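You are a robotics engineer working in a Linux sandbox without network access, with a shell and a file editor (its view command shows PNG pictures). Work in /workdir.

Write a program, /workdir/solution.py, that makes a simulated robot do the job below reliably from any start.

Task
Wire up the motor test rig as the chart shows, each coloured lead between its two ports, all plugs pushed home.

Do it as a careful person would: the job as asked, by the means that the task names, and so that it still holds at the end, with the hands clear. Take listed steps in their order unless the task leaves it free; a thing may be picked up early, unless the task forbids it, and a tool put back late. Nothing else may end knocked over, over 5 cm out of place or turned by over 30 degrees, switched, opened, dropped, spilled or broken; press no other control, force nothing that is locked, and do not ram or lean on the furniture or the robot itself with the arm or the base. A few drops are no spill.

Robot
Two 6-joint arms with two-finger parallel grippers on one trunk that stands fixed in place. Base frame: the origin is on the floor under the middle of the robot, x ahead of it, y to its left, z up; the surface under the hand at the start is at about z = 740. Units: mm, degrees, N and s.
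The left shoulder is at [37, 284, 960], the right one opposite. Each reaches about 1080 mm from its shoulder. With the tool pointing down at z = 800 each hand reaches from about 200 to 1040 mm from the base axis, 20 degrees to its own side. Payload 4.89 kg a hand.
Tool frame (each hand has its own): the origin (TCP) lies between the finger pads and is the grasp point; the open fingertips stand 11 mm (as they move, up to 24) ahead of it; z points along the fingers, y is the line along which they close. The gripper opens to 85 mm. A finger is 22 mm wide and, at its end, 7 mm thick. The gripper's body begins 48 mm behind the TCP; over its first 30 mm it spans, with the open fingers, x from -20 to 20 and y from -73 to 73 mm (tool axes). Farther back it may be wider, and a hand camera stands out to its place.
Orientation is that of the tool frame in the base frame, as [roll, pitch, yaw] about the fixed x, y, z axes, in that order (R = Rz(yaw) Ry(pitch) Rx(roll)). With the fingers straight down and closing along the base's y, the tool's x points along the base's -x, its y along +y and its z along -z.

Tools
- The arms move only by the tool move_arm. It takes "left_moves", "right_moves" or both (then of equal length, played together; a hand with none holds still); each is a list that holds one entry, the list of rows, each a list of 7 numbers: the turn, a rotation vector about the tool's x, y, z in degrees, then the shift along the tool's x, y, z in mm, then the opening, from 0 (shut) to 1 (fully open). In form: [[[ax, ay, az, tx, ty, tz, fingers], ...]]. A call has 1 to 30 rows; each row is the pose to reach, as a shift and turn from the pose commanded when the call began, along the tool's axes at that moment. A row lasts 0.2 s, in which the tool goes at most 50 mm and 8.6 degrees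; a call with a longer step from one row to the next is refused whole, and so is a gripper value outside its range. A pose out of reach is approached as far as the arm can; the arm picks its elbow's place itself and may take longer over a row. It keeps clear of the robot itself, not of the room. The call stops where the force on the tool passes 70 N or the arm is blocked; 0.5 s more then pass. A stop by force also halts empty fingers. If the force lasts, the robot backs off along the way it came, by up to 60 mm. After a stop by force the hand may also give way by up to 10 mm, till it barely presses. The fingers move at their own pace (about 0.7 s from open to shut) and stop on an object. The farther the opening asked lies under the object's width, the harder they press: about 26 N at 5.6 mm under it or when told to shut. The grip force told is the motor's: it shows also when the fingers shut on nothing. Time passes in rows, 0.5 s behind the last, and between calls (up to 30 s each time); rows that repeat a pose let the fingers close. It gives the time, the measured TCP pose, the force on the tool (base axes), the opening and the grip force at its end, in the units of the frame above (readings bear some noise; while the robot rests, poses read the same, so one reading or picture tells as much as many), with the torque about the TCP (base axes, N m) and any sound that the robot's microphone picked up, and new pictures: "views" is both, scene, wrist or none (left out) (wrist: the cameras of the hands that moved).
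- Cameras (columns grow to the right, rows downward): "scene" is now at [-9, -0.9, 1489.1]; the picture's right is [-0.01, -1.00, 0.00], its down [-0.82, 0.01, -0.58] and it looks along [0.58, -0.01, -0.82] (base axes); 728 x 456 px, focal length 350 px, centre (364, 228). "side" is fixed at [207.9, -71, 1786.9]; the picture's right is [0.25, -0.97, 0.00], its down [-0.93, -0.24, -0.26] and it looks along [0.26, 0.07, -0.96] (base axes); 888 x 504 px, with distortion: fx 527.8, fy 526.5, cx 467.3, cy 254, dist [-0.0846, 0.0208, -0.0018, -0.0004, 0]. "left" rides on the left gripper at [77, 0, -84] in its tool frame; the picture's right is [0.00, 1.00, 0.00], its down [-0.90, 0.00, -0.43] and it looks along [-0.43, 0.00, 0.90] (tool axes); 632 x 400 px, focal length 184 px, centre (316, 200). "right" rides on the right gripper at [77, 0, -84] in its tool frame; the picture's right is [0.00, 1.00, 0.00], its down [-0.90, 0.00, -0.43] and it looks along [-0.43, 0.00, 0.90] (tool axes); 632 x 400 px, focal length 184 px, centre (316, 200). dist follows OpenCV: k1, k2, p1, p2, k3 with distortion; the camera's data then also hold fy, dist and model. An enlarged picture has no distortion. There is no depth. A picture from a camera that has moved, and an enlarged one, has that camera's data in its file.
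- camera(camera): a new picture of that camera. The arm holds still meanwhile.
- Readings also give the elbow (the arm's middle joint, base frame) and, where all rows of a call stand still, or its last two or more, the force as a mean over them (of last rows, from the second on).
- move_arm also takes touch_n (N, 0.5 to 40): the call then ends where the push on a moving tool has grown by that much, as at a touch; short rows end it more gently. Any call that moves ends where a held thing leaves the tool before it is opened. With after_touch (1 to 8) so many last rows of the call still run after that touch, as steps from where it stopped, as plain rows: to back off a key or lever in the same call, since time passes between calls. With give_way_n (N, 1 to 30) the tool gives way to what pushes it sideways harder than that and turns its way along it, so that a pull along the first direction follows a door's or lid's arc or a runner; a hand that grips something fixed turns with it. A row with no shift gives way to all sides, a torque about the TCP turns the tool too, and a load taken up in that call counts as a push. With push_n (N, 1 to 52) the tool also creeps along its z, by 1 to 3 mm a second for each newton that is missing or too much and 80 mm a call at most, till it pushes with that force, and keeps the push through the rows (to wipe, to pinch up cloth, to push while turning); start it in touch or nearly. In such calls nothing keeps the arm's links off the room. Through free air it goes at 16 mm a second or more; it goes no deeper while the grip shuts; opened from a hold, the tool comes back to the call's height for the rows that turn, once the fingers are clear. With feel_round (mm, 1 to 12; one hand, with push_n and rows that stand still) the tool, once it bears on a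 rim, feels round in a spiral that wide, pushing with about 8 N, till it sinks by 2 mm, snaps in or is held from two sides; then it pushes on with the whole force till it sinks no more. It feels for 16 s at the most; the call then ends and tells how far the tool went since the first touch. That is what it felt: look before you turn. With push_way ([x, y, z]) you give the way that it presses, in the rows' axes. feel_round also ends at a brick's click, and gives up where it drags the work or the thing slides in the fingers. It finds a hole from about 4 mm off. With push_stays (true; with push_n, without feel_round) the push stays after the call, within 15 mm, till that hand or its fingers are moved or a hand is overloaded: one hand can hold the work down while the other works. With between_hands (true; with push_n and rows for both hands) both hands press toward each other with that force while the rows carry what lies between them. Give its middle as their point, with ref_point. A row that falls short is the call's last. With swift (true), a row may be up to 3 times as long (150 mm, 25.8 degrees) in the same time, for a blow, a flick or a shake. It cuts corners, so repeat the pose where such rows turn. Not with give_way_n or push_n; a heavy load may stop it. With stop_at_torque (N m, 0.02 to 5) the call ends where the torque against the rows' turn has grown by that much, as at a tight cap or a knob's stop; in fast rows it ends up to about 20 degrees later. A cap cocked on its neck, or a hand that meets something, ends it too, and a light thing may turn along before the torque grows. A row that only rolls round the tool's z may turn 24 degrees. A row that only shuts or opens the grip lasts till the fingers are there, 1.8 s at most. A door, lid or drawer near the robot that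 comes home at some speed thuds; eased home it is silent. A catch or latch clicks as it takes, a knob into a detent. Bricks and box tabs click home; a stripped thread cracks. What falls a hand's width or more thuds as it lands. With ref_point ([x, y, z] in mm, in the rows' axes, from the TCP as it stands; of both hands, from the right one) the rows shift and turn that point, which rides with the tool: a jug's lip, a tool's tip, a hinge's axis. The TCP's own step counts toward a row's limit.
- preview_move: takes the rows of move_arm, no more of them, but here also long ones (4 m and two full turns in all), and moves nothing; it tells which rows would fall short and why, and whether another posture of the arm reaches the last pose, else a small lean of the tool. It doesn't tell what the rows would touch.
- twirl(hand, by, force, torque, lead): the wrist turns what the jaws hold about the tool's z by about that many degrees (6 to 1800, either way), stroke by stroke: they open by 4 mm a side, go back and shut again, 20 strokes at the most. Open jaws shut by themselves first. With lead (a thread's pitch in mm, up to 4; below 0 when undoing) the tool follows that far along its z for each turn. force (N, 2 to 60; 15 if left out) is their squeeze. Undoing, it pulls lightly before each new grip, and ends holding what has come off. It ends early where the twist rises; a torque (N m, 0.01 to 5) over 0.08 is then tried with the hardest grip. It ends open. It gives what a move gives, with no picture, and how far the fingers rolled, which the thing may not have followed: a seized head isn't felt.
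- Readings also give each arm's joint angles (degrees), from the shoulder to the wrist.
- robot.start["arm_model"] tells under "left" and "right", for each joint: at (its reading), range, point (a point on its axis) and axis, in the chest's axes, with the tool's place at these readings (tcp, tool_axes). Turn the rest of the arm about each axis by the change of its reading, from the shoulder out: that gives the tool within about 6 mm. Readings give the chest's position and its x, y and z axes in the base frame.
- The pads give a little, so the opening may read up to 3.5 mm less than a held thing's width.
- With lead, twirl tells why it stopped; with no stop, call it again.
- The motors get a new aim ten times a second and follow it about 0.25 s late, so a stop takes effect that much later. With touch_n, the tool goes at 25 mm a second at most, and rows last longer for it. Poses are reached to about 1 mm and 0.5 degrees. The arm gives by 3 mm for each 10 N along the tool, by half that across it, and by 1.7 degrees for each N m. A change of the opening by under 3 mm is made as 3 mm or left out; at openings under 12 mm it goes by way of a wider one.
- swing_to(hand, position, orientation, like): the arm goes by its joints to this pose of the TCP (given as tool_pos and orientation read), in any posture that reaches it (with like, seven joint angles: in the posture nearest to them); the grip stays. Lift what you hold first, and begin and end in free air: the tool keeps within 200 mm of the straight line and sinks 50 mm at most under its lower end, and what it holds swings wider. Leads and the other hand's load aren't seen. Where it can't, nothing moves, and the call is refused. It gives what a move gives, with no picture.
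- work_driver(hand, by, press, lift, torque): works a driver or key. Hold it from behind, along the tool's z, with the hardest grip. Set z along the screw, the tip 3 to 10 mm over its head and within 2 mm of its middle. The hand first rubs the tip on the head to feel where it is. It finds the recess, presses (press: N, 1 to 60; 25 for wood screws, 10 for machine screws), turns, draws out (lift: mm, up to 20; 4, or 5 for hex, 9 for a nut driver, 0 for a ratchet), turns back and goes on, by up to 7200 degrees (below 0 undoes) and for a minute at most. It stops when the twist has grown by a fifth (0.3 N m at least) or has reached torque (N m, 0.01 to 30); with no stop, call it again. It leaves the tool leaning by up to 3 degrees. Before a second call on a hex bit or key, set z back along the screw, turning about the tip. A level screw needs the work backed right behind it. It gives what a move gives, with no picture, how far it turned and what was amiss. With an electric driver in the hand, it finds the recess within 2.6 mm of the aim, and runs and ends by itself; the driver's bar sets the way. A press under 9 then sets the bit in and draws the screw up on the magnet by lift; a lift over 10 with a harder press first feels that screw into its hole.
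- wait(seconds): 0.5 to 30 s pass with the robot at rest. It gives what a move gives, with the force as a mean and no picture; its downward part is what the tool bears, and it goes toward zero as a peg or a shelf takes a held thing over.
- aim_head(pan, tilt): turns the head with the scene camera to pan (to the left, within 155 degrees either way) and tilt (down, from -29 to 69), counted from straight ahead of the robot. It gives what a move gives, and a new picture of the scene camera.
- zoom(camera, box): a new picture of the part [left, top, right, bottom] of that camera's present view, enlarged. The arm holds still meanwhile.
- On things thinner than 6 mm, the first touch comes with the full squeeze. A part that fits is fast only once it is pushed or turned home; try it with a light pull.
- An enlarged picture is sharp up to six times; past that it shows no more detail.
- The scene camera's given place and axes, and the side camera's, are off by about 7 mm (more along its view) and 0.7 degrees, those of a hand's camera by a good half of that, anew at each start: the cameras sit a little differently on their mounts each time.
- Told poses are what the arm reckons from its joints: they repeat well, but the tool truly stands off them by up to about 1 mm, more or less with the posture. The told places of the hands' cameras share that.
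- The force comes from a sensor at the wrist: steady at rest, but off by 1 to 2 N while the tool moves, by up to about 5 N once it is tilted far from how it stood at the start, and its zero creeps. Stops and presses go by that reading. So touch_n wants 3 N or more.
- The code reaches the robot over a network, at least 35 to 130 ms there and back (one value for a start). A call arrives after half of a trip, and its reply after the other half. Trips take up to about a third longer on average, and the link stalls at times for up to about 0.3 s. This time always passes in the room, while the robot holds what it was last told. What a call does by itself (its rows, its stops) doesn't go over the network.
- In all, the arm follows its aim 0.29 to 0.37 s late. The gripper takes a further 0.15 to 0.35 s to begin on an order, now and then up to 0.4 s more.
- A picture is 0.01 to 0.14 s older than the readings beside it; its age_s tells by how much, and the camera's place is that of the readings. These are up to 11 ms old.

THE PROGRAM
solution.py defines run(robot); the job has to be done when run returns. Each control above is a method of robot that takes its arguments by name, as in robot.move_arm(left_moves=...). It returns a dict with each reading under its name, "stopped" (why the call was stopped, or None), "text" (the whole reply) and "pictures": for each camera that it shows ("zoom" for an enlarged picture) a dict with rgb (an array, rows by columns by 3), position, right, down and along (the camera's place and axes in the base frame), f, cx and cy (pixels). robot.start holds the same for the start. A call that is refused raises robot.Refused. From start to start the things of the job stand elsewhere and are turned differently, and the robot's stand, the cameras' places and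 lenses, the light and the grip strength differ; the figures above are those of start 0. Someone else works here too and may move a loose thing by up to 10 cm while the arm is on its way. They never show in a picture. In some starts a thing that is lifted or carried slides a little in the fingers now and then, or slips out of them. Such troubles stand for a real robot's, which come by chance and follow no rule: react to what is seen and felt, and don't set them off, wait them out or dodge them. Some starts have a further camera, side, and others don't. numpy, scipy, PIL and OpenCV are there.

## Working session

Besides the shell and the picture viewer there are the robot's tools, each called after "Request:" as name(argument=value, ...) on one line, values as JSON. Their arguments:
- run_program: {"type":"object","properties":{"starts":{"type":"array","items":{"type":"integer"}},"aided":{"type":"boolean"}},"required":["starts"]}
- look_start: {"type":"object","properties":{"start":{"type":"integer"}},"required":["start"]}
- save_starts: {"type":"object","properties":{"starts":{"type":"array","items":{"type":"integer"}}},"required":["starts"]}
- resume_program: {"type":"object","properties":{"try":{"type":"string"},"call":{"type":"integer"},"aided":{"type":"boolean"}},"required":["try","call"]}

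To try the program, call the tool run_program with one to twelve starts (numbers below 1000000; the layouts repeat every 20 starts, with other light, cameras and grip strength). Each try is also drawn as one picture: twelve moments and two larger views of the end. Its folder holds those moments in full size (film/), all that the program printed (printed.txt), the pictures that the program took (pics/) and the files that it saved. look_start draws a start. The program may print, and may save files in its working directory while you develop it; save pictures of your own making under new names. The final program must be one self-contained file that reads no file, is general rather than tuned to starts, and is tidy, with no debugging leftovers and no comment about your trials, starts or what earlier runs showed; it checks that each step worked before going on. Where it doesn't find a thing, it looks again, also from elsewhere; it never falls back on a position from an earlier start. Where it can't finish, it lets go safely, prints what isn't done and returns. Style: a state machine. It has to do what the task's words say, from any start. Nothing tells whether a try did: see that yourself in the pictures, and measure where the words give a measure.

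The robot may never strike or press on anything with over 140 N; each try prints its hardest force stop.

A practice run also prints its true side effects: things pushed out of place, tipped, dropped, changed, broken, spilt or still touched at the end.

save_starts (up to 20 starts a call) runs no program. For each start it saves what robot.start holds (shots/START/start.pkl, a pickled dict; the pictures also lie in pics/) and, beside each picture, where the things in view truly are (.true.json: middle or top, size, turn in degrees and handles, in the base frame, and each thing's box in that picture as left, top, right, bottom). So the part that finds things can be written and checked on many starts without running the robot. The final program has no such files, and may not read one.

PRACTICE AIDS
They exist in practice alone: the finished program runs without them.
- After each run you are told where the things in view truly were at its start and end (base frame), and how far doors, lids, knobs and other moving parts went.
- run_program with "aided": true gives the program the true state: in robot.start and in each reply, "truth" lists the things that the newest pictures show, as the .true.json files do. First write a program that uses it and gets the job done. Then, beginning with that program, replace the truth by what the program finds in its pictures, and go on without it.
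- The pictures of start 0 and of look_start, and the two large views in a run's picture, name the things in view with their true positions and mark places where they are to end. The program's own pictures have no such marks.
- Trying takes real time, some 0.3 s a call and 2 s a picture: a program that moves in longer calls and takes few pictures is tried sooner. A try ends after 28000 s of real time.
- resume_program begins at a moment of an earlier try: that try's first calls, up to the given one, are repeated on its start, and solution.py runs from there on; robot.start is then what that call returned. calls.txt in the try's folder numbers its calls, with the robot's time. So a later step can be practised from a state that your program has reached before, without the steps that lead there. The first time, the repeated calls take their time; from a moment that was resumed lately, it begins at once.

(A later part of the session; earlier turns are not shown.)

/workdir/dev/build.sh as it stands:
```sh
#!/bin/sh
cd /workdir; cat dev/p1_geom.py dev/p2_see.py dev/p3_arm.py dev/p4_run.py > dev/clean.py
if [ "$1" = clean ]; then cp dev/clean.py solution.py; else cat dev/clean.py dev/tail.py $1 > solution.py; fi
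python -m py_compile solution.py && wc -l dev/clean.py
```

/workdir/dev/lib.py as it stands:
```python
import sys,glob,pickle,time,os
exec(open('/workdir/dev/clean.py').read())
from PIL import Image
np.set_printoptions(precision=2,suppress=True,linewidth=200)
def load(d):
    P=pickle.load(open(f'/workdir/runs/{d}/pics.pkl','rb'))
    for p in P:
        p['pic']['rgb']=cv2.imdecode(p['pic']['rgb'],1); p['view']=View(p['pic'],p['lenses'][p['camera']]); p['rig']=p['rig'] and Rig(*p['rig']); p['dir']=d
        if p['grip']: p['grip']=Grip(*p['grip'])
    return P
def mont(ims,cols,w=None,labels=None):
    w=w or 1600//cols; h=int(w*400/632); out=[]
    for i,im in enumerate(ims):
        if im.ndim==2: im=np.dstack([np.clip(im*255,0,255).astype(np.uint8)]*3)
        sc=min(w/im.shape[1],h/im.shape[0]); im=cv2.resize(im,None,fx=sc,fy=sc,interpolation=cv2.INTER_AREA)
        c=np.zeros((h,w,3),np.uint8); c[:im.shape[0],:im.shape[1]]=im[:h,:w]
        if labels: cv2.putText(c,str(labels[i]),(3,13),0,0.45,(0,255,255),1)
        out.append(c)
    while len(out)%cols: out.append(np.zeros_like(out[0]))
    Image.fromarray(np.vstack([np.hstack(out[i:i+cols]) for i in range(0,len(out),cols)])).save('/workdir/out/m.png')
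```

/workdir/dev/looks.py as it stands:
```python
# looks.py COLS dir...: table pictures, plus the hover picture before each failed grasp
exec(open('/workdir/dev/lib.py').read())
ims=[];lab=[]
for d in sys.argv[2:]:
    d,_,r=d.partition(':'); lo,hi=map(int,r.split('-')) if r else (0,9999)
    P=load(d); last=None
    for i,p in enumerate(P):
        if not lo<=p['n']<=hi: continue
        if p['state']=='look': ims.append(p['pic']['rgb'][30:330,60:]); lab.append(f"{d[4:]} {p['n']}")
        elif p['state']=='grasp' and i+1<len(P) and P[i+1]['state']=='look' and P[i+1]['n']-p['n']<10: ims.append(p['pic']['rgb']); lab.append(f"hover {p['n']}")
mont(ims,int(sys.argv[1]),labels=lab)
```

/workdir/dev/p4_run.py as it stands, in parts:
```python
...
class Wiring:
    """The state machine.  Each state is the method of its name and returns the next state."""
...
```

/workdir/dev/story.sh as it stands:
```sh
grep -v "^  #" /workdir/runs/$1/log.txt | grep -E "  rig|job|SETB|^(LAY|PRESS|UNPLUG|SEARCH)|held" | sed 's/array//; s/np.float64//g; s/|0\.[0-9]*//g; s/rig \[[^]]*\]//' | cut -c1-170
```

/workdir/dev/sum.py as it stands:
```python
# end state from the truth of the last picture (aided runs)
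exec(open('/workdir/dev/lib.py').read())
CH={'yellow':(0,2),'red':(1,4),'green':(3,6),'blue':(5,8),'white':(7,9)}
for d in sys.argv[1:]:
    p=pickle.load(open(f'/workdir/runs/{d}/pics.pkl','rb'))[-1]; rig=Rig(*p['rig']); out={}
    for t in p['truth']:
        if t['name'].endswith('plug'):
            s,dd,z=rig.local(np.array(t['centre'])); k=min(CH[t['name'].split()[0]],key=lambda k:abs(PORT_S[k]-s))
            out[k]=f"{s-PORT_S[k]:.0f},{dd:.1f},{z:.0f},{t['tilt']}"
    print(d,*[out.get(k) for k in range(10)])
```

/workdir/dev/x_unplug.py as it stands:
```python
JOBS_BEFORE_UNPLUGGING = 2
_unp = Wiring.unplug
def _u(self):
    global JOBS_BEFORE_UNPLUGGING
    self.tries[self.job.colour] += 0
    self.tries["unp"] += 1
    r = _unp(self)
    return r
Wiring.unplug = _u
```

```bash
cd /workdir; grep -A14 "^UNPLUG" runs/016_start23/log.txt | cut -c1-170 | head -34; grep -B12 -A12 SETB runs/016_start23/log.txt | cut -c1-200; grep -A6 "^LAY" runs/016_start30/log.txt | cut -c1-150
```

```text
UNPLUG
  #136 t=251.3 r n=13  [-161.3   32.6  860.4] F [0.7, 0.1, 0.5] w 22.4 0.1  
  #137 t=252.7 r n=3  [-160.3   22.3  820.2] F [0.6, 0.4, 0.3] w 22.4 0.1  
  #138 t=254.5 r n=5 {'touch_n': 8} [-159.8   22.2  799.9] F [0.2, 0.1, 0.2] w 22.4 0.1  
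  #139 t=256.8 r n=4  [-160.4   22.3  800.1] F [0.1, -2.2, 0.4] w 13.5 43.5  
  #140 t=259.8 r n=11  [-159.9   52.1  800.1] F [0.8, 0.3, 0.0] w 13.5 43.6  ['heard: pop']
CARRY
  #141 t=263.7 r n=15  [-159.6  112.  1134.8] F [0.6, 0.3, -0.5] w 13.5 44.5  
  #142 t=266.7 r n=11  [ -20.   117.8 1135.6] F [0.5, 0.0, -0.5] w 13.5 43.7  
  #143 t=270.6 r n=15  [-110.7  117.5  855.1] F [0.5, 0.6, -0.3] w 13.5 43.8  
INSPECT
  #144 t=272.0 r n=3  [-110.1  132.6  809.9] F [0.7, 0.2, -0.2] w 13.5 43.8  
  #145 zoom right
   held [-2.2  0.5 19.6] 15.0 score 0.91
   grip [-2.2  0.5 19.6] 15.0
--
UNPLUG
  #203 t=384.1 r n=14  [-71.3  32.7 860.5] F [0.5, 0.2, 0.1] w 22.4 0.1  
  #204 t=385.6 r n=3  [-70.   22.6 819.6] F [0.0, 0.2, 0.1] w 22.4 0.1  
  #205 t=387.4 r n=5 {'touch_n': 8} [-70.   22.6 800.6] F [0.4, 0.3, 0.4] w 22.4 0.2  
  #206 t=389.7 r n=4  [-70.4  22.7 800.6] F [0.3, -1.9, 0.4] w 13.5 44.0  
  #207 t=392.7 r n=11  [-70.4  52.6 800.4] F [0.9, 0.3, 0.1] w 13.5 43.5  ['heard: pop']
CARRY
  #208 t=396.6 r n=15  [ -69.7  112.8 1135.1] F [0.4, 0.0, -0.6] w 13.5 43.5  
  #209 t=399.6 r n=11  [  70.1  116.8 1135.1] F [0.6, 0.0, -0.4] w 13.5 43.7  
  #210 t=403.5 r n=15  [-20.4 116.3 855.3] F [0.5, 0.6, -0.2] w 13.5 44.0  
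INSPECT
  #211 t=405.1 r n=3  [-19.8 132.9 809.4] F [0.7, 0.1, 0.0] w 13.5 44.0  
  #212 zoom right
   held [-2.   1.  19.5] 15.0 score 0.90
   grip [-2.   1.  19.5] 15.0
--
UNPLUG
  #268 t=507.7 r n=15  [ 18.7  31.6 861. ] F [0.9, 0.5, 0.1] w 22.4 0.0  
  #52 zoom right
   hole off [0.  0.2 0. ]
INSERT
  #53 t=101.0 r n=8  [-200.    44.3  803. ] F [-0.1, 0.5, 0.2] w 13.5 43.8  
  #54 t=102.1 r n=1  [-201.    44.4  801.4] F [-0.2, 0.5, 0.0] w 13.5 44.1  
  #55 t=104.5 r n=9 {'touch_n': 10} [-201.3   35.2  802.4] F [-0.4, 1.0, 0.9] w 13.5 43.6 stopped in row 9 (right hand): the force on the tool changed by as much as was asked; the commanded pose now l
   push (9, 10) depth 2.2 
  #56 t=109.3 r n=3 {'push_n': 12, 'feel_round': 6} [-200.5   26.7  803.8] F [-2.0, 0.8, 0.3] w 13.5 43.9 stopped in row 3 (right hand): it sank and bears again, or is held from two sides; the command
  #57 t=111.2 r n=5 {'touch_n': 24} [-200.4   26.5  804. ] F [-4.6, 0.0, 2.2] w 13.5 43.8 stopped in row 5 (right hand): the force on the tool changed by as much as was asked; the commanded pose now l
   push (20.0, 24) depth 10.1 
  #58 t=113.3 r n=9 {'touch_n': 30} [-200.4   26.3  803.9] F [-4.0, -0.3, 2.3] w 13.5 43.9 stopped in row 7 (right hand): the force on the tool changed by as much as was asked; the commanded pose now 
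   push (27.0, 30) depth 10.2 
SETBACK the white plug did not snap home
RECOVER
  #59 t=115.7 r n=8  [-200.5   71.6  802.5] F [0.2, 0.3, -0.2] w 13.5 43.9  
  #60 t=117.5 r n=5  [-171.4  138.3  822.3] F [0.0, 0.3, -0.2] w 13.5 44.5  
LAY
  #61 zoom right
  #62 t=119.5 r n=4  [-171.3  138.   784.8] F [0.4, 0.6, 0.2] w 13.5 43.5  
  #63 t=121.4 r n=5 {'touch_n': 5} [-171.3  137.4  768. ] F [0.0, 0.3, -0.1] w 13.5 44.0  
  #64 t=123.3 r n=4  [-171.3  137.5  768. ] F [0.0, 0.3, 0.0] w 22.4 0.1  
  #65 t=125.1 r n=5  [-171.3  138.2  827.6] F [0.1, 0.4, -0.5] w 22.4 0.0  
LOOK
  #66 t=128.4 r n=12  [-236.4  337.2 1180.4] F [0.5, 0.3, -0.4] w 22.4 0.1  
  #67 zoom scene
LAY
  #33 zoom left
  #34 t=62.3 l n=6  [360.8 107.6 785. ] F [0.7, -0.4, -0.4] w 13.6 34.5  
  #35 t=64.0 l n=5 {'touch_n': 5} [361.2 107.6 768.5] F [0.0, -0.4, -0.1] w 13.6 33.4  
  #36 t=66.4 l n=4  [361.2 107.7 768.5] F [0.2, -0.5, -0.2] w 22.4 0.0  
  #37 t=68.2 l n=5  [361.1 107.9 828.2] F [0.7, -0.5, -0.6] w 22.4 0.1  
LOOK
--
LAY
  #50 zoom right
  #51 t=95.2 r n=6  [-360.4  107.8  785.1] F [0.5, 0.5, 1.1] w 13.6 34.3  
  #52 t=96.9 r n=5 {'touch_n': 5} [-360.2  107.7  767.9] F [0.1, -0.6, 0.7] w 13.6 33.8  
  #53 t=98.9 r n=4  [-360.2  107.7  767.9] F [0.4, -0.7, 1.1] w 22.4 0.2  
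  #54 t=100.7 r n=5  [-360.1  107.8  827.5] F [-0.1, -0.4, 0.1] w 22.4 0.2  
LOOK
```

```bash
cd /workdir && cat > dev/x_heap.py <<'E'
Wiring.further_views = lambda self: []
_pg = plan_grasp; _H = HOLDS; _n = Counter()
def plan_grasp(view, rig, seated, plug, failed, least_lean):
    global HOLDS
    HOLDS = _H
    if plug.colour == "green" and not _n["green"]: HOLDS = (_H[2],)
    if plug.colour == "red" and not _n["red"]: HOLDS = (_H[1],)
    return _pg(view, rig, seated, plug, failed, least_lean)
_lay = Wiring.lay
def _l(self):
    _n[self.job.colour] += 1
    return _lay(self)
Wiring.lay = _l
E
sh dev/build.sh dev/x_heap.py
```

```text
1228 dev/clean.py
```

Request:
resume_program(try="015_start15", call=37, aided=true)

```text
start 15: the program ran to its end; ended at 707 s after 365 calls; force stops 0; side effects: none; picture: runs/017_start15/film.png
truly, at the start (base frame, mm): yellow test lead middle [402.0, -84.0, 746.0]; yellow plug middle [490.0, -47.0, 748.0], turned 119.0 degrees; yellow plug middle [500.0, -97.0, 747.0], turned 78.0 degrees; red test lead middle [381.0, 279.0, 743.0]; red plug middle [483.0, 290.0, 747.0], turned -98.0 degrees; red plug middle [476.0, 240.0, 747.0], turned -98.0 degrees; green test lead middle [443.0, -183.0, 743.0]; green plug middle [544.0, -194.0, 747.0], turned -108.0 degrees; green plug middle [527.0, -240.0, 747.0], turned -111.0 degrees; blue test lead middle [412.0, 118.0, 744.0]; blue plug middle [512.0, 169.0, 747.0], turned -72.0 degrees; blue plug middle [504.0, 109.0, 747.0], turned -74.0 degrees; white test lead middle [445.0, 55.0, 744.0]; white plug middle [541.0, 39.0, 747.0], turned -116.0 degrees; white plug middle [533.0, 1.0, 747.0], turned -110.0 degrees; motor test rig middle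 [681.0, 44.0, 830.0], turned -81.0 degrees
truly, at the end (base frame, mm): yellow test lead middle [498.0, 165.0, 761.0]; yellow plug middle [584.0, 231.0, 782.0], turned -81.0 degrees; yellow plug middle [598.0, 142.0, 782.0], turned -81.0 degrees; red test lead middle [520.0, 105.0, 766.0]; red plug middle [590.0, 192.0, 782.0], turned 99.0 degrees; red plug middle [612.0, 53.0, 782.0], turned 99.0 degrees; green test lead middle [527.0, 15.0, 760.0]; green plug middle [604.0, 103.0, 782.0], turned -81.0 degrees; green plug middle [626.0, -35.0, 782.0], turned -81.0 degrees; blue test lead middle [541.0, -74.0, 760.0]; blue plug middle [618.0, 14.0, 782.0], turned -81.0 degrees; blue plug middle [640.0, -124.0, 782.0], turned -81.0 degrees; white test lead middle [548.0, -140.0, 759.0]; white plug middle [632.0, -75.0, 782.0], turned -81.0 degrees; white plug middle [646.0, -164.0, 782.0], turned -81.0 degrees
INSPECT: the red plug sits askew in the fingers
INSPECT: the yellow plug has shifted in the fingers
INSERT: the yellow plug did not snap home
All five leads are wired and pushed home.
```

```bash
cd /workdir && python dev/sum.py 017_start15; sh dev/story.sh 017_start15 | sed -n '12,80p' | cut -c1-130; grep -n -A14 "rough" runs/017_start15/log.txt | grep -E "#|grip" | cut -c1-120 | sed -n 1,60p | grep -E "n=4 |heard|grip"; python dev/looks.py 4 017_start15:110-400
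```

```text
017_start15 -1,10.0,782,90 -0,10.3,782,90 -1,10.3,782,90 -0,10.6,782,90 -1,10.7,782,90 -0,10.9,782,90 -0,10.8,782,90 -1,11.2,782,90 -0,11.1,782,90 -1,11.5,782,90
   held [-2.6 -0.  22.1] 15.5 score 0.92
    r(226,120,-17) r(274,105,-17) g(-254,144,-30) g(-212,120,-26) b(3,190,92)
   job blue 5 None  [  3.5 190.3 746.5]
   held [-1.5  0.3 20.8] 16.5 score 0.89
    r(226,120,-17) r(274,105,-17) g(-254,144,-29) g(-212,120,-26)
   job green 6 None fly [-254.5  143.6  746.5]
LAY
    r(226,120,-17) r(274,105,-17) g(-324,121,17) g(-214,222,65)
   job green 6 None fly [-324.4  121.   746.5]
   held [-3.5  0.2 21.6] 17.0 score 0.91
    r(226,120,-17) r(274,105,-17) g(100,159,81)
   job green 3 None  [100.  159.4 746.5]
   held [-1.4  0.  21.8] 15.0 score 0.89
    r(226,120,-17) r(274,105,-17)
   job red 4 None  [226.2 119.7 746.5]
LAY
    r(236,162,74) r(130,101,-28)
   job red 4 None fly [129.7 101.5 746.5]
   held [-1.7 -0.2 21.8] 14.5 score 0.87
    r(117,138,102)
   job red 1 None  [117.4 137.8 746.5]
   held [ 2.6  0.2 18.9] 8.5 score 0.78
SETBACK the red plug sits askew in the fingers
LAY
    r(238,126,43)
   job red 1 None  [238.3 126.4 746.5]
   held [-2.4 -0.  23.7] 21.0 score 0.77
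   
   job yellow None None  None
SEARCH
   held [ 2.2 -2.  15.2] 37.5 score 0.51
SETBACK the yellow plug has shifted in the fingers
LAY
    y(332,80,10) y(182,144,-46)
   job yellow 2 None fly [181.8 143.6 746.5]
   held [ 0.   0.2 19.7] 9.0 score 0.90
    y(270,174,83)
   job yellow 0 None  [270.2 174.2 746.5]
   held [ 0.4 -0.  21.5] 13.5 score 0.94
SETBACK the yellow plug did not snap home
LAY
    y(231,126,29)
   job yellow 0 None  [231.1 126.3 746.5]
   held [-0.6  0.5 22.3] 15.5 score 0.87
   
   job yellow 0 None  [231.1 126.3 746.5]
83-  #49 t=152.5 l n=4  [-33.4 169.6 769.7] F [-0.1, 0.0, 0.0] w 13.9 32.3  
84-   grip [-1.4  0.  24.4] 15.0
242-  #133 t=306.0 r n=4  [-265.1  124.   767.7] F [-0.9, 0.5, -0.5] w 3.6 27.2  
243-   grip [27.1 -0.  14.8] 15.0
252-  #140 t=322.3 r n=4  [-319.2   98.8  769.2] F [-0.5, -0.4, -0.1] w 21.9 0.0  
359-  #195 t=420.4 l n=4  [236.9 152.8 768. ] F [-0.7, -0.8, 3.6] w 2.7 28.1  
360-   grip [-28.    0.   29.7] 15.0
369-  #202 t=436.5 l n=4  [141.  134.2 769.1] F [0.3, -0.6, -0.3] w 22.4 0.1  
516-  #279 t=563.5 l n=4  [366.3  89.1 767.5] F [0.3, -0.5, 0.7] w 13.6 31.4  
517-   grip [-1.9  0.  22.2] 15.0
```

View /workdir/out/m.png

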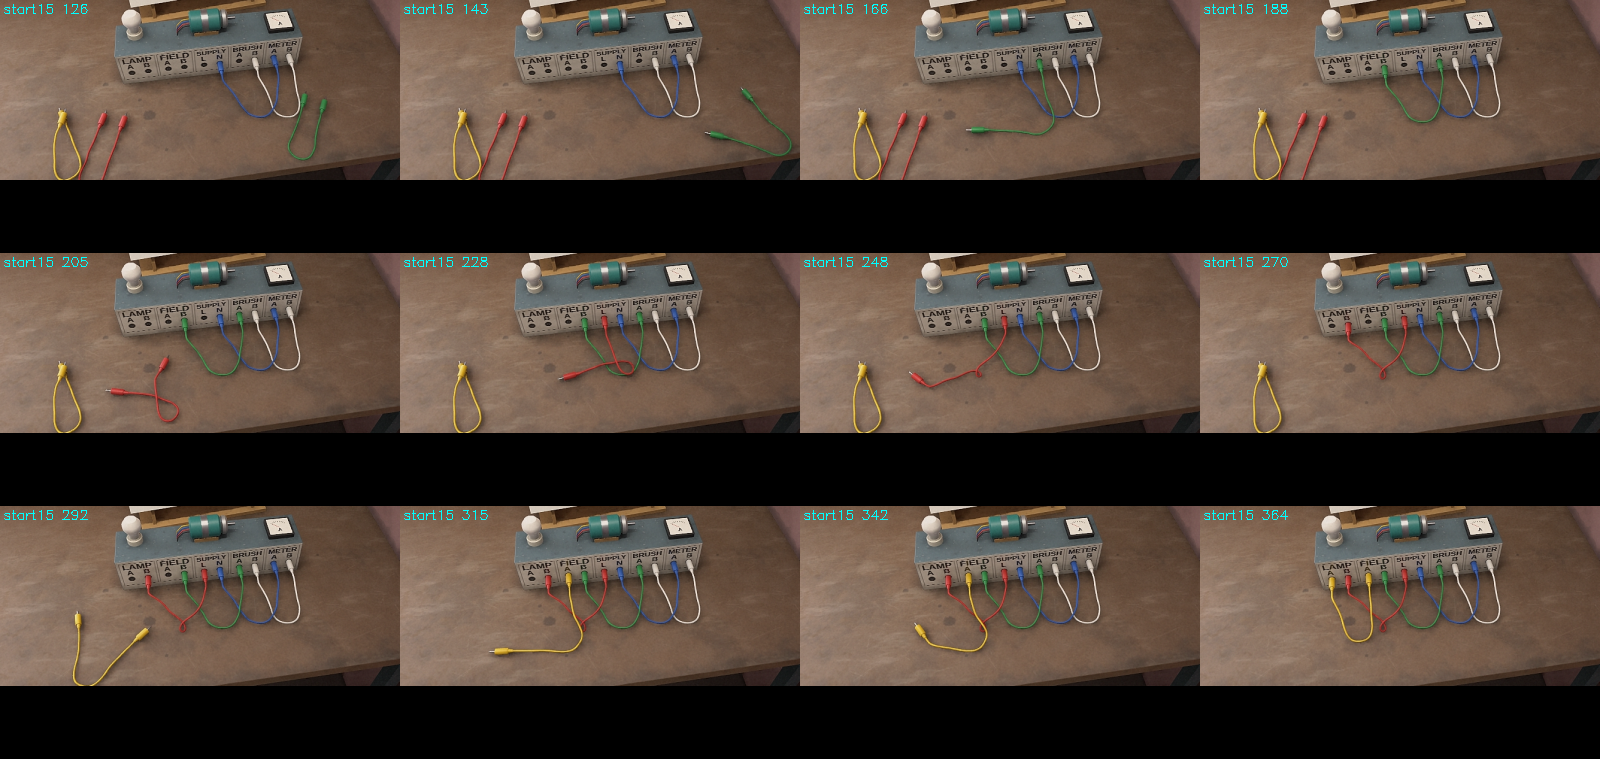

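```bash
cd /workdir; ls runs/017_start15 runs/017_start15/film; cat runs/017_start15/printed.txt; ls runs/017_start15/pics | tail -4; df -h /workdir | tail -1; du -sh runs; python - <<'E'
import json,glob
for k in range(20):
    out=None
    for f in glob.glob(f'/workdir/shots/{k}/pics/*.true.json'):
        J=json.load(open(f)); L=J if isinstance(J,list) else J.get('things',J)
        for t in L:
            if 'rig' in t['name']: out=(t['centre'],t.get('turn'),t.get('size'))
    print(k,out)
E
```

```text
runs/017_start15:
calls.txt
film
film.png
log.txt
pics
pics.pkl
printed.txt
solution.py

runs/017_start15/film:
00_0s.png
01_25s.png
02_67s.png
03_90s.png
04_115s.png
05_166s.png
06_209s.png
07_295s.png
08_372s.png
09_463s.png
10_638s.png
11_707s.png
INSPECT: the red plug sits askew in the fingers
INSPECT: the yellow plug has shifted in the fingers
INSERT: the yellow plug did not snap home
All five leads are wired and pushed home.
450_zoom.json
450_zoom.png
451_zoom.json
451_zoom.png
/dev/vda        252G  3.9G   78G   5% /
2.4G	runs
0 ([619.0, 2.0, 830.0], None, [460.0, 110.0, 179.0])
1 None
2 ([681.0, 44.0, 830.0], None, [460.0, 110.0, 179.0])
3 ([731.0, -56.0, 830.0], None, [460.0, 110.0, 179.0])
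4 ([681.0, 44.0, 830.0], None, [460.0, 110.0, 179.0])
5 None
6 ([634.0, -40.0, 830.0], None, [460.0, 110.0, 179.0])
7 ([781.0, 44.0, 830.0], None, [460.0, 110.0, 179.0])
8 ([684.0, 56.0, 830.0], None, [460.0, 110.0, 179.0])
9 None
10 ([731.0, -6.0, 830.0], None, [460.0, 110.0, 179.0])
11 ([683.0, 61.0, 830.0], None, [460.0, 110.0, 179.0])
12 ([795.0, 36.0, 830.0], None, [460.0, 110.0, 179.0])
13 ([631.0, -56.0, 830.0], None, [460.0, 110.0, 179.0])
14 None
15 ([681.0, 44.0, 830.0], None, [460.0, 110.0, 179.0])
16 ([700.0, 34.0, 830.0], None, [460.0, 110.0, 179.0])
17 ([670.0, 67.0, 830.0], None, [460.0, 110.0, 179.0])
18 ([681.0, -6.0, 830.0], None, [460.0, 110.0, 179.0])
19 ([685.0, 65.0, 830.0], None, [460.0, 110.0, 179.0])
```

```bash
cd /workdir && sh dev/build.sh && awk 'length>110{c++} length>115{d++} length>120{print FILENAME":"FNR": "length} END{print c,d}' dev/clean.py; python - <<'E'
import ast,re,collections
s=open('/workdir/dev/clean.py').read(); t=ast.parse(s)
names=collections.Counter(re.findall(r'[A-Za-z_]\w*',s))
defs=set()
for n in ast.walk(t):
    if isinstance(n,(ast.FunctionDef,ast.ClassDef)): defs.add(n.name)
    if isinstance(n,ast.Name) and isinstance(n.ctx,ast.Store): defs.add(n.id)
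    if isinstance(n,ast.alias): defs.add(n.asname or n.name)
    if isinstance(n,ast.arg): defs.add(n.arg)
print([d for d in defs if names[d]<2])
for f in ast.walk(t):
    if isinstance(f,ast.FunctionDef):
        st={n.id for n in ast.walk(f) if isinstance(n,ast.Name) and isinstance(n.ctx,ast.Store)}|{a.arg for a in f.args.args}
        ld={n.id for n in ast.walk(f) if isinstance(n,ast.Name) and isinstance(n.ctx,ast.Load)}
        if st-ld-{'_','self'}: print(f.name,st-ld-{'_','self'})
E
```

```text
1228 dev/clean.py
12 1
['calibrate', 'carry', 'unplug', 'check', 'insert', 'plan', 'search', 'inspect', 'align']
```

Request:
run_program(starts=[120,121,122,123,124,125,126,127,128,129,130,131])

```text
start 120: the program ran to its end; ended at 442 s after 261 calls; force stops 0; side effects: none; picture: runs/018_start120/film.png
truly, at the start (base frame, mm): yellow test lead middle [358.0, -163.0, 743.0]; yellow plug middle [447.0, -112.0, 747.0], turned -74.0 degrees; yellow plug middle [461.0, -160.0, 747.0], turned -74.0 degrees; red test lead middle [338.0, 154.0, 743.0]; red plug middle [425.0, 207.0, 747.0], turned -73.0 degrees; red plug middle [440.0, 159.0, 747.0], turned -73.0 degrees; green test lead middle [504.0, -318.0, 743.0]; green plug middle [593.0, -267.0, 747.0], turned -74.0 degrees; green plug middle [606.0, -315.0, 747.0], turned -74.0 degrees; blue test lead middle [409.0, 90.0, 743.0]; blue plug middle [507.0, 119.0, 747.0], turned -88.0 degrees; blue plug middle [509.0, 69.0, 747.0], turned -88.0 degrees; white test lead middle [378.0, -66.0, 743.0]; white plug middle [468.0, -19.0, 747.0], turned -77.0 degrees; white plug middle [480.0, -67.0, 747.0], turned -77.0 degrees; motor test rig middle [619.0, 2.0, 830.0], turned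 -92.0 degrees
truly, at the end (base frame, mm): yellow test lead middle [463.0, 154.0, 761.0]; yellow plug middle [559.0, 204.0, 782.0], turned -92.0 degrees; yellow plug middle [556.0, 114.0, 782.0], turned -92.0 degrees; red test lead middle [464.0, 94.0, 762.0]; red plug middle [558.0, 164.0, 782.0], turned -92.0 degrees; red plug middle [553.0, 24.0, 782.0], turned -92.0 degrees; green test lead middle [462.0, 2.0, 761.0]; green plug middle [555.0, 74.0, 782.0], turned -92.0 degrees; green plug middle [550.0, -66.0, 782.0], turned -92.0 degrees; blue test lead middle [458.0, -85.0, 761.0]; blue plug middle [552.0, -16.0, 782.0], turned -92.0 degrees; blue plug middle [547.0, -156.0, 782.0], turned -92.0 degrees; white test lead middle [453.0, -154.0, 760.0]; white plug middle [549.0, -106.0, 782.0], turned -92.0 degrees; white plug middle [546.0, -196.0, 782.0], turned -92.0 degrees
All five leads are wired and pushed home.

start 121: the program ran to its end; ended at 483 s after 281 calls; force stops 0; side effects: none; picture: runs/018_start121/film.png
truly, at the start (base frame, mm): yellow test lead middle [445.0, -106.0, 743.0]; yellow plug middle [540.0, -68.0, 747.0], turned -82.0 degrees; yellow plug middle [547.0, -118.0, 747.0], turned -82.0 degrees; red test lead middle [468.0, 298.0, 743.0]; red plug middle [569.0, 320.0, 747.0], turned -92.0 degrees; red plug middle [567.0, 270.0, 747.0], turned -92.0 degrees; green test lead middle [429.0, -232.0, 743.0]; green plug middle [507.0, -165.0, 747.0], turned -64.0 degrees; green plug middle [529.0, -210.0, 747.0], turned -64.0 degrees; blue test lead middle [470.0, 168.0, 743.0]; blue plug middle [569.0, 190.0, 747.0], turned -92.0 degrees; blue plug middle [568.0, 140.0, 747.0], turned -92.0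 degrees; white test lead middle [448.0, 52.0, 743.0]; white plug middle [550.0, 66.0, 747.0], turned -97.0 degrees; white plug middle [544.0, 16.0, 747.0], turned -97.0 degrees; motor test rig middle [694.0, 4.0, 830.0], turned -90.0 degrees
truly, at the end (base frame, mm): yellow test lead middle [535.0, 159.0, 771.0]; yellow plug middle [627.0, 114.0, 782.0], turned -90.0 degrees; yellow plug middle [627.0, 204.0, 782.0], turned 113.0 degrees; red test lead middle [535.0, 91.0, 762.0]; red plug middle [627.0, 164.0, 782.0], turned -90.0 degrees; red plug middle [627.0, 24.0, 782.0], turned -90.0 degrees; green test lead middle [537.0, -1.0, 761.0]; green plug middle [627.0, 74.0, 782.0], turned -90.0 degrees; green plug middle [627.0, -66.0, 782.0], turned -90.0 degrees; blue test lead middle [537.0, -90.0, 761.0]; blue plug middle [627.0, -16.0, 782.0], turned -90.0 degrees; blue plug middle [628.0, -156.0, 782.0], turned -90.0 degrees; white test lead middle [532.0, -155.0, 762.0]; white plug middle [627.0, -106.0, 782.0], turned -90.0 degrees; white plug middle [628.0, -196.0, 782.0], turned -90.0 degrees
All five leads are wired and pushed home.

start 122: the program ran to its end; ended at 440 s after 278 calls; force stops 0; side effects: none; picture: runs/018_start122/film.png
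truly, at the start (base frame, mm): yellow test lead middle [405.0, -89.0, 743.0]; yellow plug middle [503.0, -59.0, 747.0], turned -87.0 degrees; yellow plug middle [506.0, -109.0, 747.0], turned -87.0 degrees; red test lead middle [443.0, 267.0, 743.0]; red plug middle [546.0, 270.0, 747.0], turned -103.0 degrees; red plug middle [535.0, 221.0, 747.0], turned -103.0 degrees; green test lead middle [460.0, -188.0, 743.0]; green plug middle [552.0, -144.0, 747.0], turned -79.0 degrees; green plug middle [562.0, -193.0, 747.0], turned -79.0 degrees; blue test lead middle [391.0, 164.0, 743.0]; blue plug middle [493.0, 168.0, 747.0], turned -102.0 degrees; blue plug middle [483.0, 119.0, 747.0], turned -102.0 degrees; white test lead middle [429.0, -15.0, 743.0]; white plug middle [520.0, 33.0, 747.0], turned -77.0 degrees; white plug middle [531.0, -16.0, 747.0], turned -77.0 degrees; motor test rig middle [681.0, 44.0, 830.0], turned -81.0 degrees
truly, at the end (base frame, mm): yellow test lead middle [498.0, 166.0, 761.0]; yellow plug middle [584.0, 231.0, 782.0], turned -81.0 degrees; yellow plug middle [598.0, 142.0, 782.0], turned -81.0 degrees; red test lead middle [511.0, 106.0, 762.0]; red plug middle [590.0, 191.0, 782.0], turned -81.0 degrees; red plug middle [612.0, 53.0, 782.0], turned -81.0 degrees; green test lead middle [526.0, 16.0, 761.0]; green plug middle [604.0, 103.0, 782.0], turned -81.0 degrees; green plug middle [626.0, -36.0, 782.0], turned -81.0 degrees; blue test lead middle [540.0, -73.0, 761.0]; blue plug middle [618.0, 14.0, 782.0], turned -81.0 degrees; blue plug middle [640.0, -124.0, 782.0], turned -81.0 degrees; white test lead middle [546.0, -137.0, 762.0]; white plug middle [632.0, -75.0, 782.0], turned -81.0 degrees; white plug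 middle [646.0, -164.0, 782.0], turned -81.0 degrees
All five leads are wired and pushed home.

start 123: the program ran to its end; ended at 448 s after 261 calls; force stops 0; side effects: none; picture: runs/018_start123/film.png
truly, at the start (base frame, mm): yellow test lead middle [501.0, -223.0, 743.0]; yellow plug middle [584.0, -163.0, 747.0], turned -68.0 degrees; yellow plug middle [602.0, -209.0, 747.0], turned -68.0 degrees; red test lead middle [369.0, 107.0, 742.0]; red plug middle [472.0, 109.0, 747.0], turned -103.0 degrees; red plug middle [460.0, 60.0, 747.0], turned -103.0 degrees; green test lead middle [532.0, -317.0, 743.0]; green plug middle [633.0, -303.0, 747.0], turned -96.0 degrees; green plug middle [628.0, -353.0, 747.0], turned -96.0 degrees; blue test lead middle [494.0, 30.0, 743.0]; blue plug middle [586.0, 79.0, 747.0], turned -83.0 degrees; blue plug middle [593.0, 29.0, 747.0], turned -83.0 degrees; white test lead middle [478.0, -85.0, 743.0]; white plug middle [574.0, -48.0, 747.0], turned -83.0 degrees; white plug middle [580.0, -98.0, 747.0], turned -83.0 degrees
truly, at the end (base frame, mm): yellow test lead middle [547.0, 68.0, 761.0]; yellow plug middle [634.0, 131.0, 782.0], turned -81.0 degrees; yellow plug middle [648.0, 42.0, 782.0], turned -81.0 degrees; red test lead middle [561.0, 6.0, 762.0]; red plug middle [640.0, 92.0, 782.0], turned -81.0 degrees; red plug middle [662.0, -46.0, 782.0], turned -81.0 degrees; green test lead middle [576.0, -84.0, 761.0]; green plug middle [654.0, 3.0, 782.0], turned -81.0 degrees; green plug middle [676.0, -135.0, 782.0], turned -81.0 degrees; blue test lead middle [591.0, -176.0, 761.0]; blue plug middle [668.0, -86.0, 782.0], turned -81.0 degrees; blue plug middle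 [690.0, -224.0, 782.0], turned -81.0 degrees; white test lead middle [598.0, -241.0, 760.0]; white plug middle [682.0, -175.0, 782.0], turned -81.0 degrees; white plug middle [696.0, -264.0, 782.0], turned -81.0 degrees
All five leads are wired and pushed home.

start 124: the program ran to its end; ended at 428 s after 261 calls; force stops 0; side effects: none; picture: runs/018_start124/film.png
truly, at the start (base frame, mm): yellow test lead middle [437.0, -98.0, 743.0]; yellow plug middle [532.0, -59.0, 747.0], turned -82.0 degrees; yellow plug middle [539.0, -109.0, 747.0], turned -82.0 degrees; red test lead middle [379.0, 247.0, 743.0]; red plug middle [481.0, 246.0, 747.0], turned -105.0 degrees; red plug middle [468.0, 197.0, 747.0], turned -105.0 degrees; green test lead middle [453.0, -234.0, 743.0]; green plug middle [549.0, -198.0, 747.0], turned -83.0 degrees; green plug middle [554.0, -247.0, 747.0], turned -83.0 degrees; blue test lead middle [420.0, 126.0, 743.0]; blue plug middle [521.0, 144.0, 747.0], turned -94.0 degrees; blue plug middle [517.0, 94.0, 747.0], turned -94.0 degrees; white test lead middle [428.0, 51.0, 743.0]; white plug middle [530.0, 47.0, 747.0], turned -107.0 degrees; white plug middle [516.0, -1.0, 747.0], turned -107.0 degrees; motor test rig middle [681.0, 44.0, 830.0], turned -81.0 degrees
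truly, at the end (base frame, mm): yellow test lead middle [499.0, 164.0, 761.0]; yellow plug middle [584.0, 231.0, 782.0], turned -81.0 degrees; yellow plug middle [598.0, 142.0, 782.0], turned -81.0 degrees; red test lead middle [511.0, 106.0, 762.0]; red plug middle [590.0, 191.0, 782.0], turned -81.0 degrees; red plug middle [612.0, 53.0, 782.0], turned -81.0 degrees; green test lead middle [526.0, 15.0, 761.0]; green plug middle [604.0, 103.0, 782.0], turned -81.0 degrees; green plug middle [626.0, -36.0, 782.0], turned -81.0 degrees; blue test lead middle [540.0, -72.0, 761.0]; blue plug middle [618.0, 14.0, 782.0], turned -81.0 degrees; blue plug middle [640.0, -124.0, 782.0], turned -81.0 degrees; white test lead middle [548.0, -142.0, 760.0]; white plug middle [632.0, -75.0, 782.0], turned -81.0 degrees; white plug middle [646.0, -164.0, 782.0], turned -81.0 degrees
All five leads are wired and pushed home.

start 125: the program ran to its end; ended at 445 s after 261 calls; force stops 0; side effects: none; picture: runs/018_start125/film.png
truly, at the start (base frame, mm): yellow test lead middle [518.0, -171.0, 743.0]; yellow plug middle [602.0, -112.0, 747.0], turned -69.0 degrees; yellow plug middle [620.0, -159.0, 747.0], turned -69.0 degrees; red test lead middle [446.0, 159.0, 743.0]; red plug middle [542.0, 194.0, 747.0], turned -84.0 degrees; red plug middle [548.0, 144.0, 747.0], turned -84.0 degrees; green test lead middle [575.0, -314.0, 743.0]; green plug middle [658.0, -254.0, 747.0], turned -69.0 degrees; green plug middle [676.0, -301.0, 747.0], turned -69.0 degrees; blue test lead middle [541.0, 107.0, 743.0]; blue plug middle [646.0, 104.0, 747.0], turned -114.0 degrees; blue plug middle [625.0, 58.0, 747.0], turned -114.0 degrees;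 white test lead middle [547.0, -41.0, 743.0]; white plug middle [642.0, -1.0, 747.0], turned -82.0 degrees; white plug middle [649.0, -51.0, 747.0], turned -82.0 degrees; motor test rig middle [781.0, -6.0, 830.0], turned -81.0 degrees
truly, at the end (base frame, mm): yellow test lead middle [597.0, 117.0, 761.0]; yellow plug middle [684.0, 181.0, 782.0], turned -81.0 degrees; yellow plug middle [698.0, 92.0, 782.0], turned -81.0 degrees; red test lead middle [611.0, 55.0, 762.0]; red plug middle [690.0, 141.0, 782.0], turned -81.0 degrees; red plug middle [712.0, 3.0, 782.0], turned -81.0 degrees; green test lead middle [626.0, -35.0, 761.0]; green plug middle [704.0, 53.0, 782.0], turned -81.0 degrees; green plug middle [726.0, -86.0, 782.0], turned -81.0 degrees; blue test lead middle [642.0, -128.0, 761.0]; blue plug middle [718.0, -36.0, 782.0], turned -81.0 degrees; blue plug middle [740.0, -174.0, 782.0], turned -81.0 degrees; white test lead middle [648.0, -193.0, 760.0]; white plug middle [732.0, -125.0, 782.0], turned -81.0 degrees; white plug middle [746.0, -214.0, 782.0], turned -81.0 degrees
All five leads are wired and pushed home.

start 126: the program ran to its end; ended at 440 s after 262 calls; force stops 0; side effects: none; picture: runs/018_start126/film.png
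truly, at the start (base frame, mm): yellow test lead middle [385.0, -169.0, 743.0]; yellow plug middle [483.0, -138.0, 747.0], turned -86.0 degrees; yellow plug middle [486.0, -188.0, 747.0], turned -86.0 degrees; red test lead middle [382.0, 52.0, 745.0]; red plug middle [444.0, 133.0, 747.0], turned -50.0 degrees; red plug middle [472.0, 100.0, 747.0], turned -49.0 degrees; green test lead middle [417.0, -357.0, 743.0]; green plug middle [483.0, -279.0, 747.0], turned -54.0 degrees; green plug middle [512.0, -320.0, 747.0], turned -54.0 degrees; blue test lead middle [344.0, 27.0, 744.0]; blue plug middle [444.0, 52.0, 747.0], turned -88.0 degrees; blue plug middle [441.0, -13.0, 747.0], turned -101.0 degrees; white test lead middle [394.0, -60.0, 743.0]; white plug middle [494.0, -38.0, 747.0], turned -92.0 degrees; white plug middle [492.0, -88.0, 747.0], turned -92.0 degrees; motor test rig middle [634.0, -40.0, 830.0], turned -84.0 degrees
truly, at the end (base frame, mm): yellow test lead middle [457.0, 90.0, 761.0]; yellow plug middle [546.0, 151.0, 782.0], turned -84.0 degrees; yellow plug middle [556.0, 62.0, 782.0], turned -84.0 degrees; red test lead middle [467.0, 30.0, 761.0]; red plug middle [550.0, 112.0, 782.0], turned -84.0 degrees; red plug middle [566.0, -28.0, 782.0], turned -84.0 degrees; green test lead middle [478.0, -60.0, 760.0]; green plug middle [560.0, 22.0, 782.0], turned -84.0 degrees; green plug middle [575.0, -117.0, 782.0], turned -84.0 degrees; blue test lead middle [488.0, -151.0, 760.0]; blue plug middle [570.0, -67.0, 782.0], turned -84.0 degrees; blue plug middle [585.0, -206.0, 782.0], turned -84.0 degrees; white test lead middle [493.0, -220.0, 760.0]; white plug middle [580.0, -157.0, 782.0], turned -84.0 degrees; white plug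 middle [590.0, -246.0, 782.0], turned -84.0 degrees
All five leads are wired and pushed home.

start 127: the program ran to its end; ended at 73 s after 50 calls; force stops 0; side effects: none; picture: runs/018_start127/film.png
truly, at the start (base frame, mm): yellow test lead middle [520.0, -80.0, 743.0]; yellow plug middle [614.0, -40.0, 747.0], turned -81.0 degrees; yellow plug middle [622.0, -89.0, 747.0], turned -81.0 degrees; red test lead middle [546.0, 338.0, 743.0]; red plug middle [649.0, 332.0, 747.0], turned -107.0 degrees; red plug middle [634.0, 284.0, 747.0], turned -107.0 degrees; green test lead middle [571.0, -192.0, 743.0]; green plug middle [673.0, -188.0, 747.0], turned -102.0 degrees; green plug middle [663.0, -237.0, 747.0], turned -102.0 degrees; blue test lead middle [544.0, 189.0, 743.0]; blue plug middle [646.0, 199.0, 747.0], turned -99.0 degrees; blue plug middle [638.0, 150.0, 747.0], turned -99.0 degrees; white test lead middle [544.0, 29.0, 743.0]; white plug middle [637.0, 71.0, 747.0], turned -80.0 degrees; white plug middle [646.0, 22.0, 747.0], turned -80.0 degrees
truly, at the end (base frame, mm): yellow test lead middle [520.0, -80.0, 743.0]; yellow plug middle [614.0, -40.0, 747.0], turned -81.0 degrees; yellow plug middle [622.0, -89.0, 747.0], turned -81.0 degrees; red test lead middle [546.0, 338.0, 743.0]; red plug middle [649.0, 332.0, 747.0], turned -107.0 degrees; red plug middle [634.0, 284.0, 747.0], turned -107.0 degrees; green test lead middle [571.0, -192.0, 743.0]; green plug middle [673.0, -188.0, 747.0], turned -102.0 degrees; green plug middle [663.0, -237.0, 747.0], turned -102.0 degrees; blue test lead middle [544.0, 189.0, 743.0]; blue plug middle [646.0, 199.0, 747.0], turned -99.0 degrees; blue plug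 middle [638.0, 150.0, 747.0], turned -99.0 degrees; white test lead middle [544.0, 29.0, 743.0]; white plug middle [637.0, 71.0, 747.0], turned -80.0 degrees; white plug middle [646.0, 22.0, 747.0], turned -80.0 degrees
CALIBRATE: the left camera does not see the ports
CALIBRATE: the left camera does not see the ports
CALIBRATE: the left camera does not see the ports
CALIBRATE: the left camera does not see the ports
CALIBRATE: the left camera does not see the ports
CALIBRATE: the left camera does not see the ports
Not done: the red, green, blue, yellow, white lead.

start 128: the program ran to its end; ended at 473 s after 273 calls; force stops 0; side effects: none; picture: runs/018_start128/film.png
truly, at the start (base frame, mm): yellow test lead middle [455.0, -112.0, 743.0]; yellow plug middle [538.0, -52.0, 747.0], turned -68.0 degrees; yellow plug middle [556.0, -98.0, 747.0], turned -68.0 degrees; red test lead middle [395.0, 279.0, 743.0]; red plug middle [498.0, 271.0, 747.0], turned -109.0 degrees; red plug middle [481.0, 223.0, 747.0], turned -109.0 degrees; green test lead middle [528.0, -299.0, 743.0]; green plug middle [595.0, -222.0, 747.0], turned -55.0 degrees; green plug middle [623.0, -263.0, 747.0], turned -55.0 degrees; blue test lead middle [396.0, 93.0, 743.0]; blue plug middle [484.0, 145.0, 747.0], turned -73.0 degrees; blue plug middle [498.0, 97.0, 747.0], turned -73.0 degrees; white test lead middle [456.0, -28.0, 743.0]; white plug middle [529.0, 43.0, 747.0], turned -60.0 degrees; white plug middle [554.0, 0.0, 747.0], turned -60.0 degrees; motor test rig middle [684.0, 56.0, 830.0], turned -85.0 degrees
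truly, at the end (base frame, mm): yellow test lead middle [510.0, 191.0, 761.0]; yellow plug middle [601.0, 250.0, 782.0], turned -85.0 degrees; yellow plug middle [608.0, 160.0, 782.0], turned -85.0 degrees; red test lead middle [519.0, 131.0, 762.0]; red plug middle [604.0, 210.0, 782.0], turned -85.0 degrees; red plug middle [616.0, 71.0, 782.0], turned -85.0 degrees; green test lead middle [528.0, 39.0, 761.0]; green plug middle [612.0, 120.0, 782.0], turned -85.0 degrees; green plug middle [623.0, -19.0, 782.0], turned -85.0 degrees; blue test lead middle [535.0, -50.0, 762.0]; blue plug middle [619.0, 31.0, 782.0], turned -85.0 degrees; blue plug middle [631.0, -109.0, 782.0], turned -85.0 degrees; white test lead middle [536.0, -115.0, 762.0]; white plug middle [627.0, -59.0, 782.0], turned -85.0 degrees; white plug middle [634.0, -149.0, 782.0], turned -85.0 degrees
CARRY: the right arm stopped short (stopped in row 13 (right hand): the held thing left the tool; the commanded pose is now the measured one)
All five leads are wired and pushed home.

start 129: the program ran to its end; ended at 454 s after 261 calls; force stops 0; side effects: none; picture: runs/018_start129/film.png
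truly, at the start (base frame, mm): yellow test lead middle [437.0, -69.0, 743.0]; yellow plug middle [534.0, -37.0, 747.0], turned -86.0 degrees; yellow plug middle [538.0, -87.0, 747.0], turned -86.0 degrees; red test lead middle [396.0, 226.0, 743.0]; red plug middle [496.0, 251.0, 747.0], turned -90.0 degrees; red plug middle [496.0, 201.0, 747.0], turned -90.0 degrees; green test lead middle [573.0, -198.0, 743.0]; green plug middle [675.0, -211.0, 747.0], turned -112.0 degrees; green plug middle [656.0, -258.0, 747.0], turned -112.0 degrees; blue test lead middle [453.0, 143.0, 743.0]; blue plug middle [555.0, 148.0, 747.0], turned -102.0 degrees; blue plug middle [545.0, 99.0, 747.0], turned -102.0 degrees; white test lead middle [434.0, 31.0, 743.0]; white plug middle [535.0, 46.0, 747.0], turned -96.0 degrees; white plug middle [529.0, -4.0, 747.0], turned -96.0 degrees; motor test rig middle [688.0, 57.0, 830.0], turned -84.0 degrees
truly, at the end (base frame, mm): yellow test lead middle [511.0, 187.0, 761.0]; yellow plug middle [600.0, 249.0, 782.0], turned -84.0 degrees; yellow plug middle [610.0, 159.0, 782.0], turned -84.0 degrees; red test lead middle [521.0, 127.0, 762.0]; red plug middle [604.0, 209.0, 782.0], turned -83.0 degrees; red plug middle [620.0, 70.0, 782.0], turned -84.0 degrees; green test lead middle [533.0, 35.0, 761.0]; green plug middle [614.0, 119.0, 782.0], turned -83.0 degrees; green plug middle [630.0, -20.0, 782.0], turned -84.0 degrees; blue test lead middle [542.0, -52.0, 761.0]; blue plug middle [624.0, 30.0, 782.0], turned -84.0 degrees; blue plug middle [640.0, -109.0, 782.0], turned -84.0 degrees; white test lead middle [547.0, -123.0, 760.0]; white plug middle [634.0, -59.0, 782.0], turned -84.0 degrees; white plug middle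 [644.0, -149.0, 782.0], turned -84.0 degrees
All five leads are wired and pushed home.

start 130: the program ran to its end; ended at 485 s after 295 calls; force stops 0; side effects: none; picture: runs/018_start130/film.png
truly, at the start (base frame, mm): yellow test lead middle [511.0, -144.0, 743.0]; yellow plug middle [609.0, -111.0, 747.0], turned -85.0 degrees; yellow plug middle [613.0, -161.0, 747.0], turned -85.0 degrees; red test lead middle [498.0, 245.0, 743.0]; red plug middle [599.0, 265.0, 747.0], turned -93.0 degrees; red plug middle [596.0, 215.0, 747.0], turned -93.0 degrees; green test lead middle [504.0, -305.0, 743.0]; green plug middle [568.0, -225.0, 747.0], turned -53.0 degrees; green plug middle [598.0, -265.0, 747.0], turned -53.0 degrees; blue test lead middle [488.0, 49.0, 743.0]; blue plug middle [575.0, 102.0, 747.0], turned -73.0 degrees; blue plug middle [590.0, 54.0, 747.0], turned -73.0 degrees; white test lead middle [477.0, -30.0, 743.0]; white plug middle [573.0, 6.0, 747.0], turned -84.0 degrees; white plug middle [578.0, -44.0, 747.0], turned -84.0 degrees; motor test rig middle [731.0, -6.0, 830.0], turned -81.0 degrees
truly, at the end (base frame, mm): yellow test lead middle [548.0, 115.0, 761.0]; yellow plug middle [634.0, 181.0, 782.0], turned -81.0 degrees; yellow plug middle [648.0, 92.0, 782.0], turned -81.0 degrees; red test lead middle [561.0, 56.0, 762.0]; red plug middle [640.0, 142.0, 782.0], turned -81.0 degrees; red plug middle [662.0, 4.0, 782.0], turned -81.0 degrees; green test lead middle [577.0, -35.0, 761.0]; green plug middle [654.0, 53.0, 782.0], turned -81.0 degrees; green plug middle [676.0, -85.0, 782.0], turned -81.0 degrees; blue test lead middle [590.0, -122.0, 761.0]; blue plug middle [668.0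, -36.0, 782.0], turned -81.0 degrees; blue plug middle [690.0, -174.0, 782.0], turned -81.0 degrees; white test lead middle [596.0, -187.0, 762.0]; white plug middle [682.0, -125.0, 782.0], turned -81.0 degrees; white plug middle [696.0, -214.0, 782.0], turned -81.0 degrees
All five leads are wired and pushed home.

start 131: the program ran to its end; ended at 462 s after 289 calls; force stops 0; side effects: none; picture: runs/018_start131/film.png
truly, at the start (base frame, mm): yellow test lead middle [411.0, -67.0, 743.0]; yellow plug middle [513.0, -55.0, 747.0], turned -97.0 degrees; yellow plug middle [506.0, -105.0, 747.0], turned -97.0 degrees; red test lead middle [337.0, 211.0, 743.0]; red plug middle [437.0, 234.0, 747.0], turned -91.0 degrees; red plug middle [437.0, 184.0, 747.0], turned -91.0 degrees; green test lead middle [484.0, -261.0, 743.0]; green plug middle [570.0, -207.0, 747.0], turned -72.0 degrees; green plug middle [586.0, -255.0, 747.0], turned -72.0 degrees; blue test lead middle [399.0, 88.0, 743.0]; blue plug middle [489.0, 135.0, 747.0], turned -77.0 degrees; blue plug middle [501.0, 86.0, 747.0], turned -77.0 degrees; white test lead middle [408.0, 0.0, 743.0]; white plug middle [507.0, 28.0, 747.0], turned -88.0 degrees; white plug middle [508.0, -22.0, 747.0], turned -88.0 degrees; motor test rig middle [683.0, 61.0, 830.0], turned -83.0 degrees
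truly, at the end (base frame, mm): yellow test lead middle [504.0, 190.0, 761.0]; yellow plug middle [592.0, 251.0, 782.0], turned -83.0 degrees; yellow plug middle [603.0, 162.0, 782.0], turned -83.0 degrees; red test lead middle [515.0, 128.0, 762.0]; red plug middle [597.0, 211.0, 782.0], turned -83.0 degrees; red plug middle [614.0, 73.0, 782.0], turned -83.0 degrees; green test lead middle [527.0, 38.0, 761.0]; green plug middle [608.0, 122.0, 782.0], turned -83.0 degrees; green plug middle [625.0, -17.0, 782.0], turned -83.0 degrees; blue test lead middle [538.0, -51.0, 761.0]; blue plug middle [619.0, 33.0, 782.0], turned -83.0 degrees; blue plug middle [636.0, -106.0, 782.0], turned -83.0 degrees; white test lead middle [543.0, -118.0, 760.0]; white plug middle [630.0, -56.0, 782.0], turned -83.0 degrees; white plug middle [641.0, -146.0, 782.0], turned -83.0 degrees
INSERT: the white plug did not snap home
All five leads are wired and pushed home.
```

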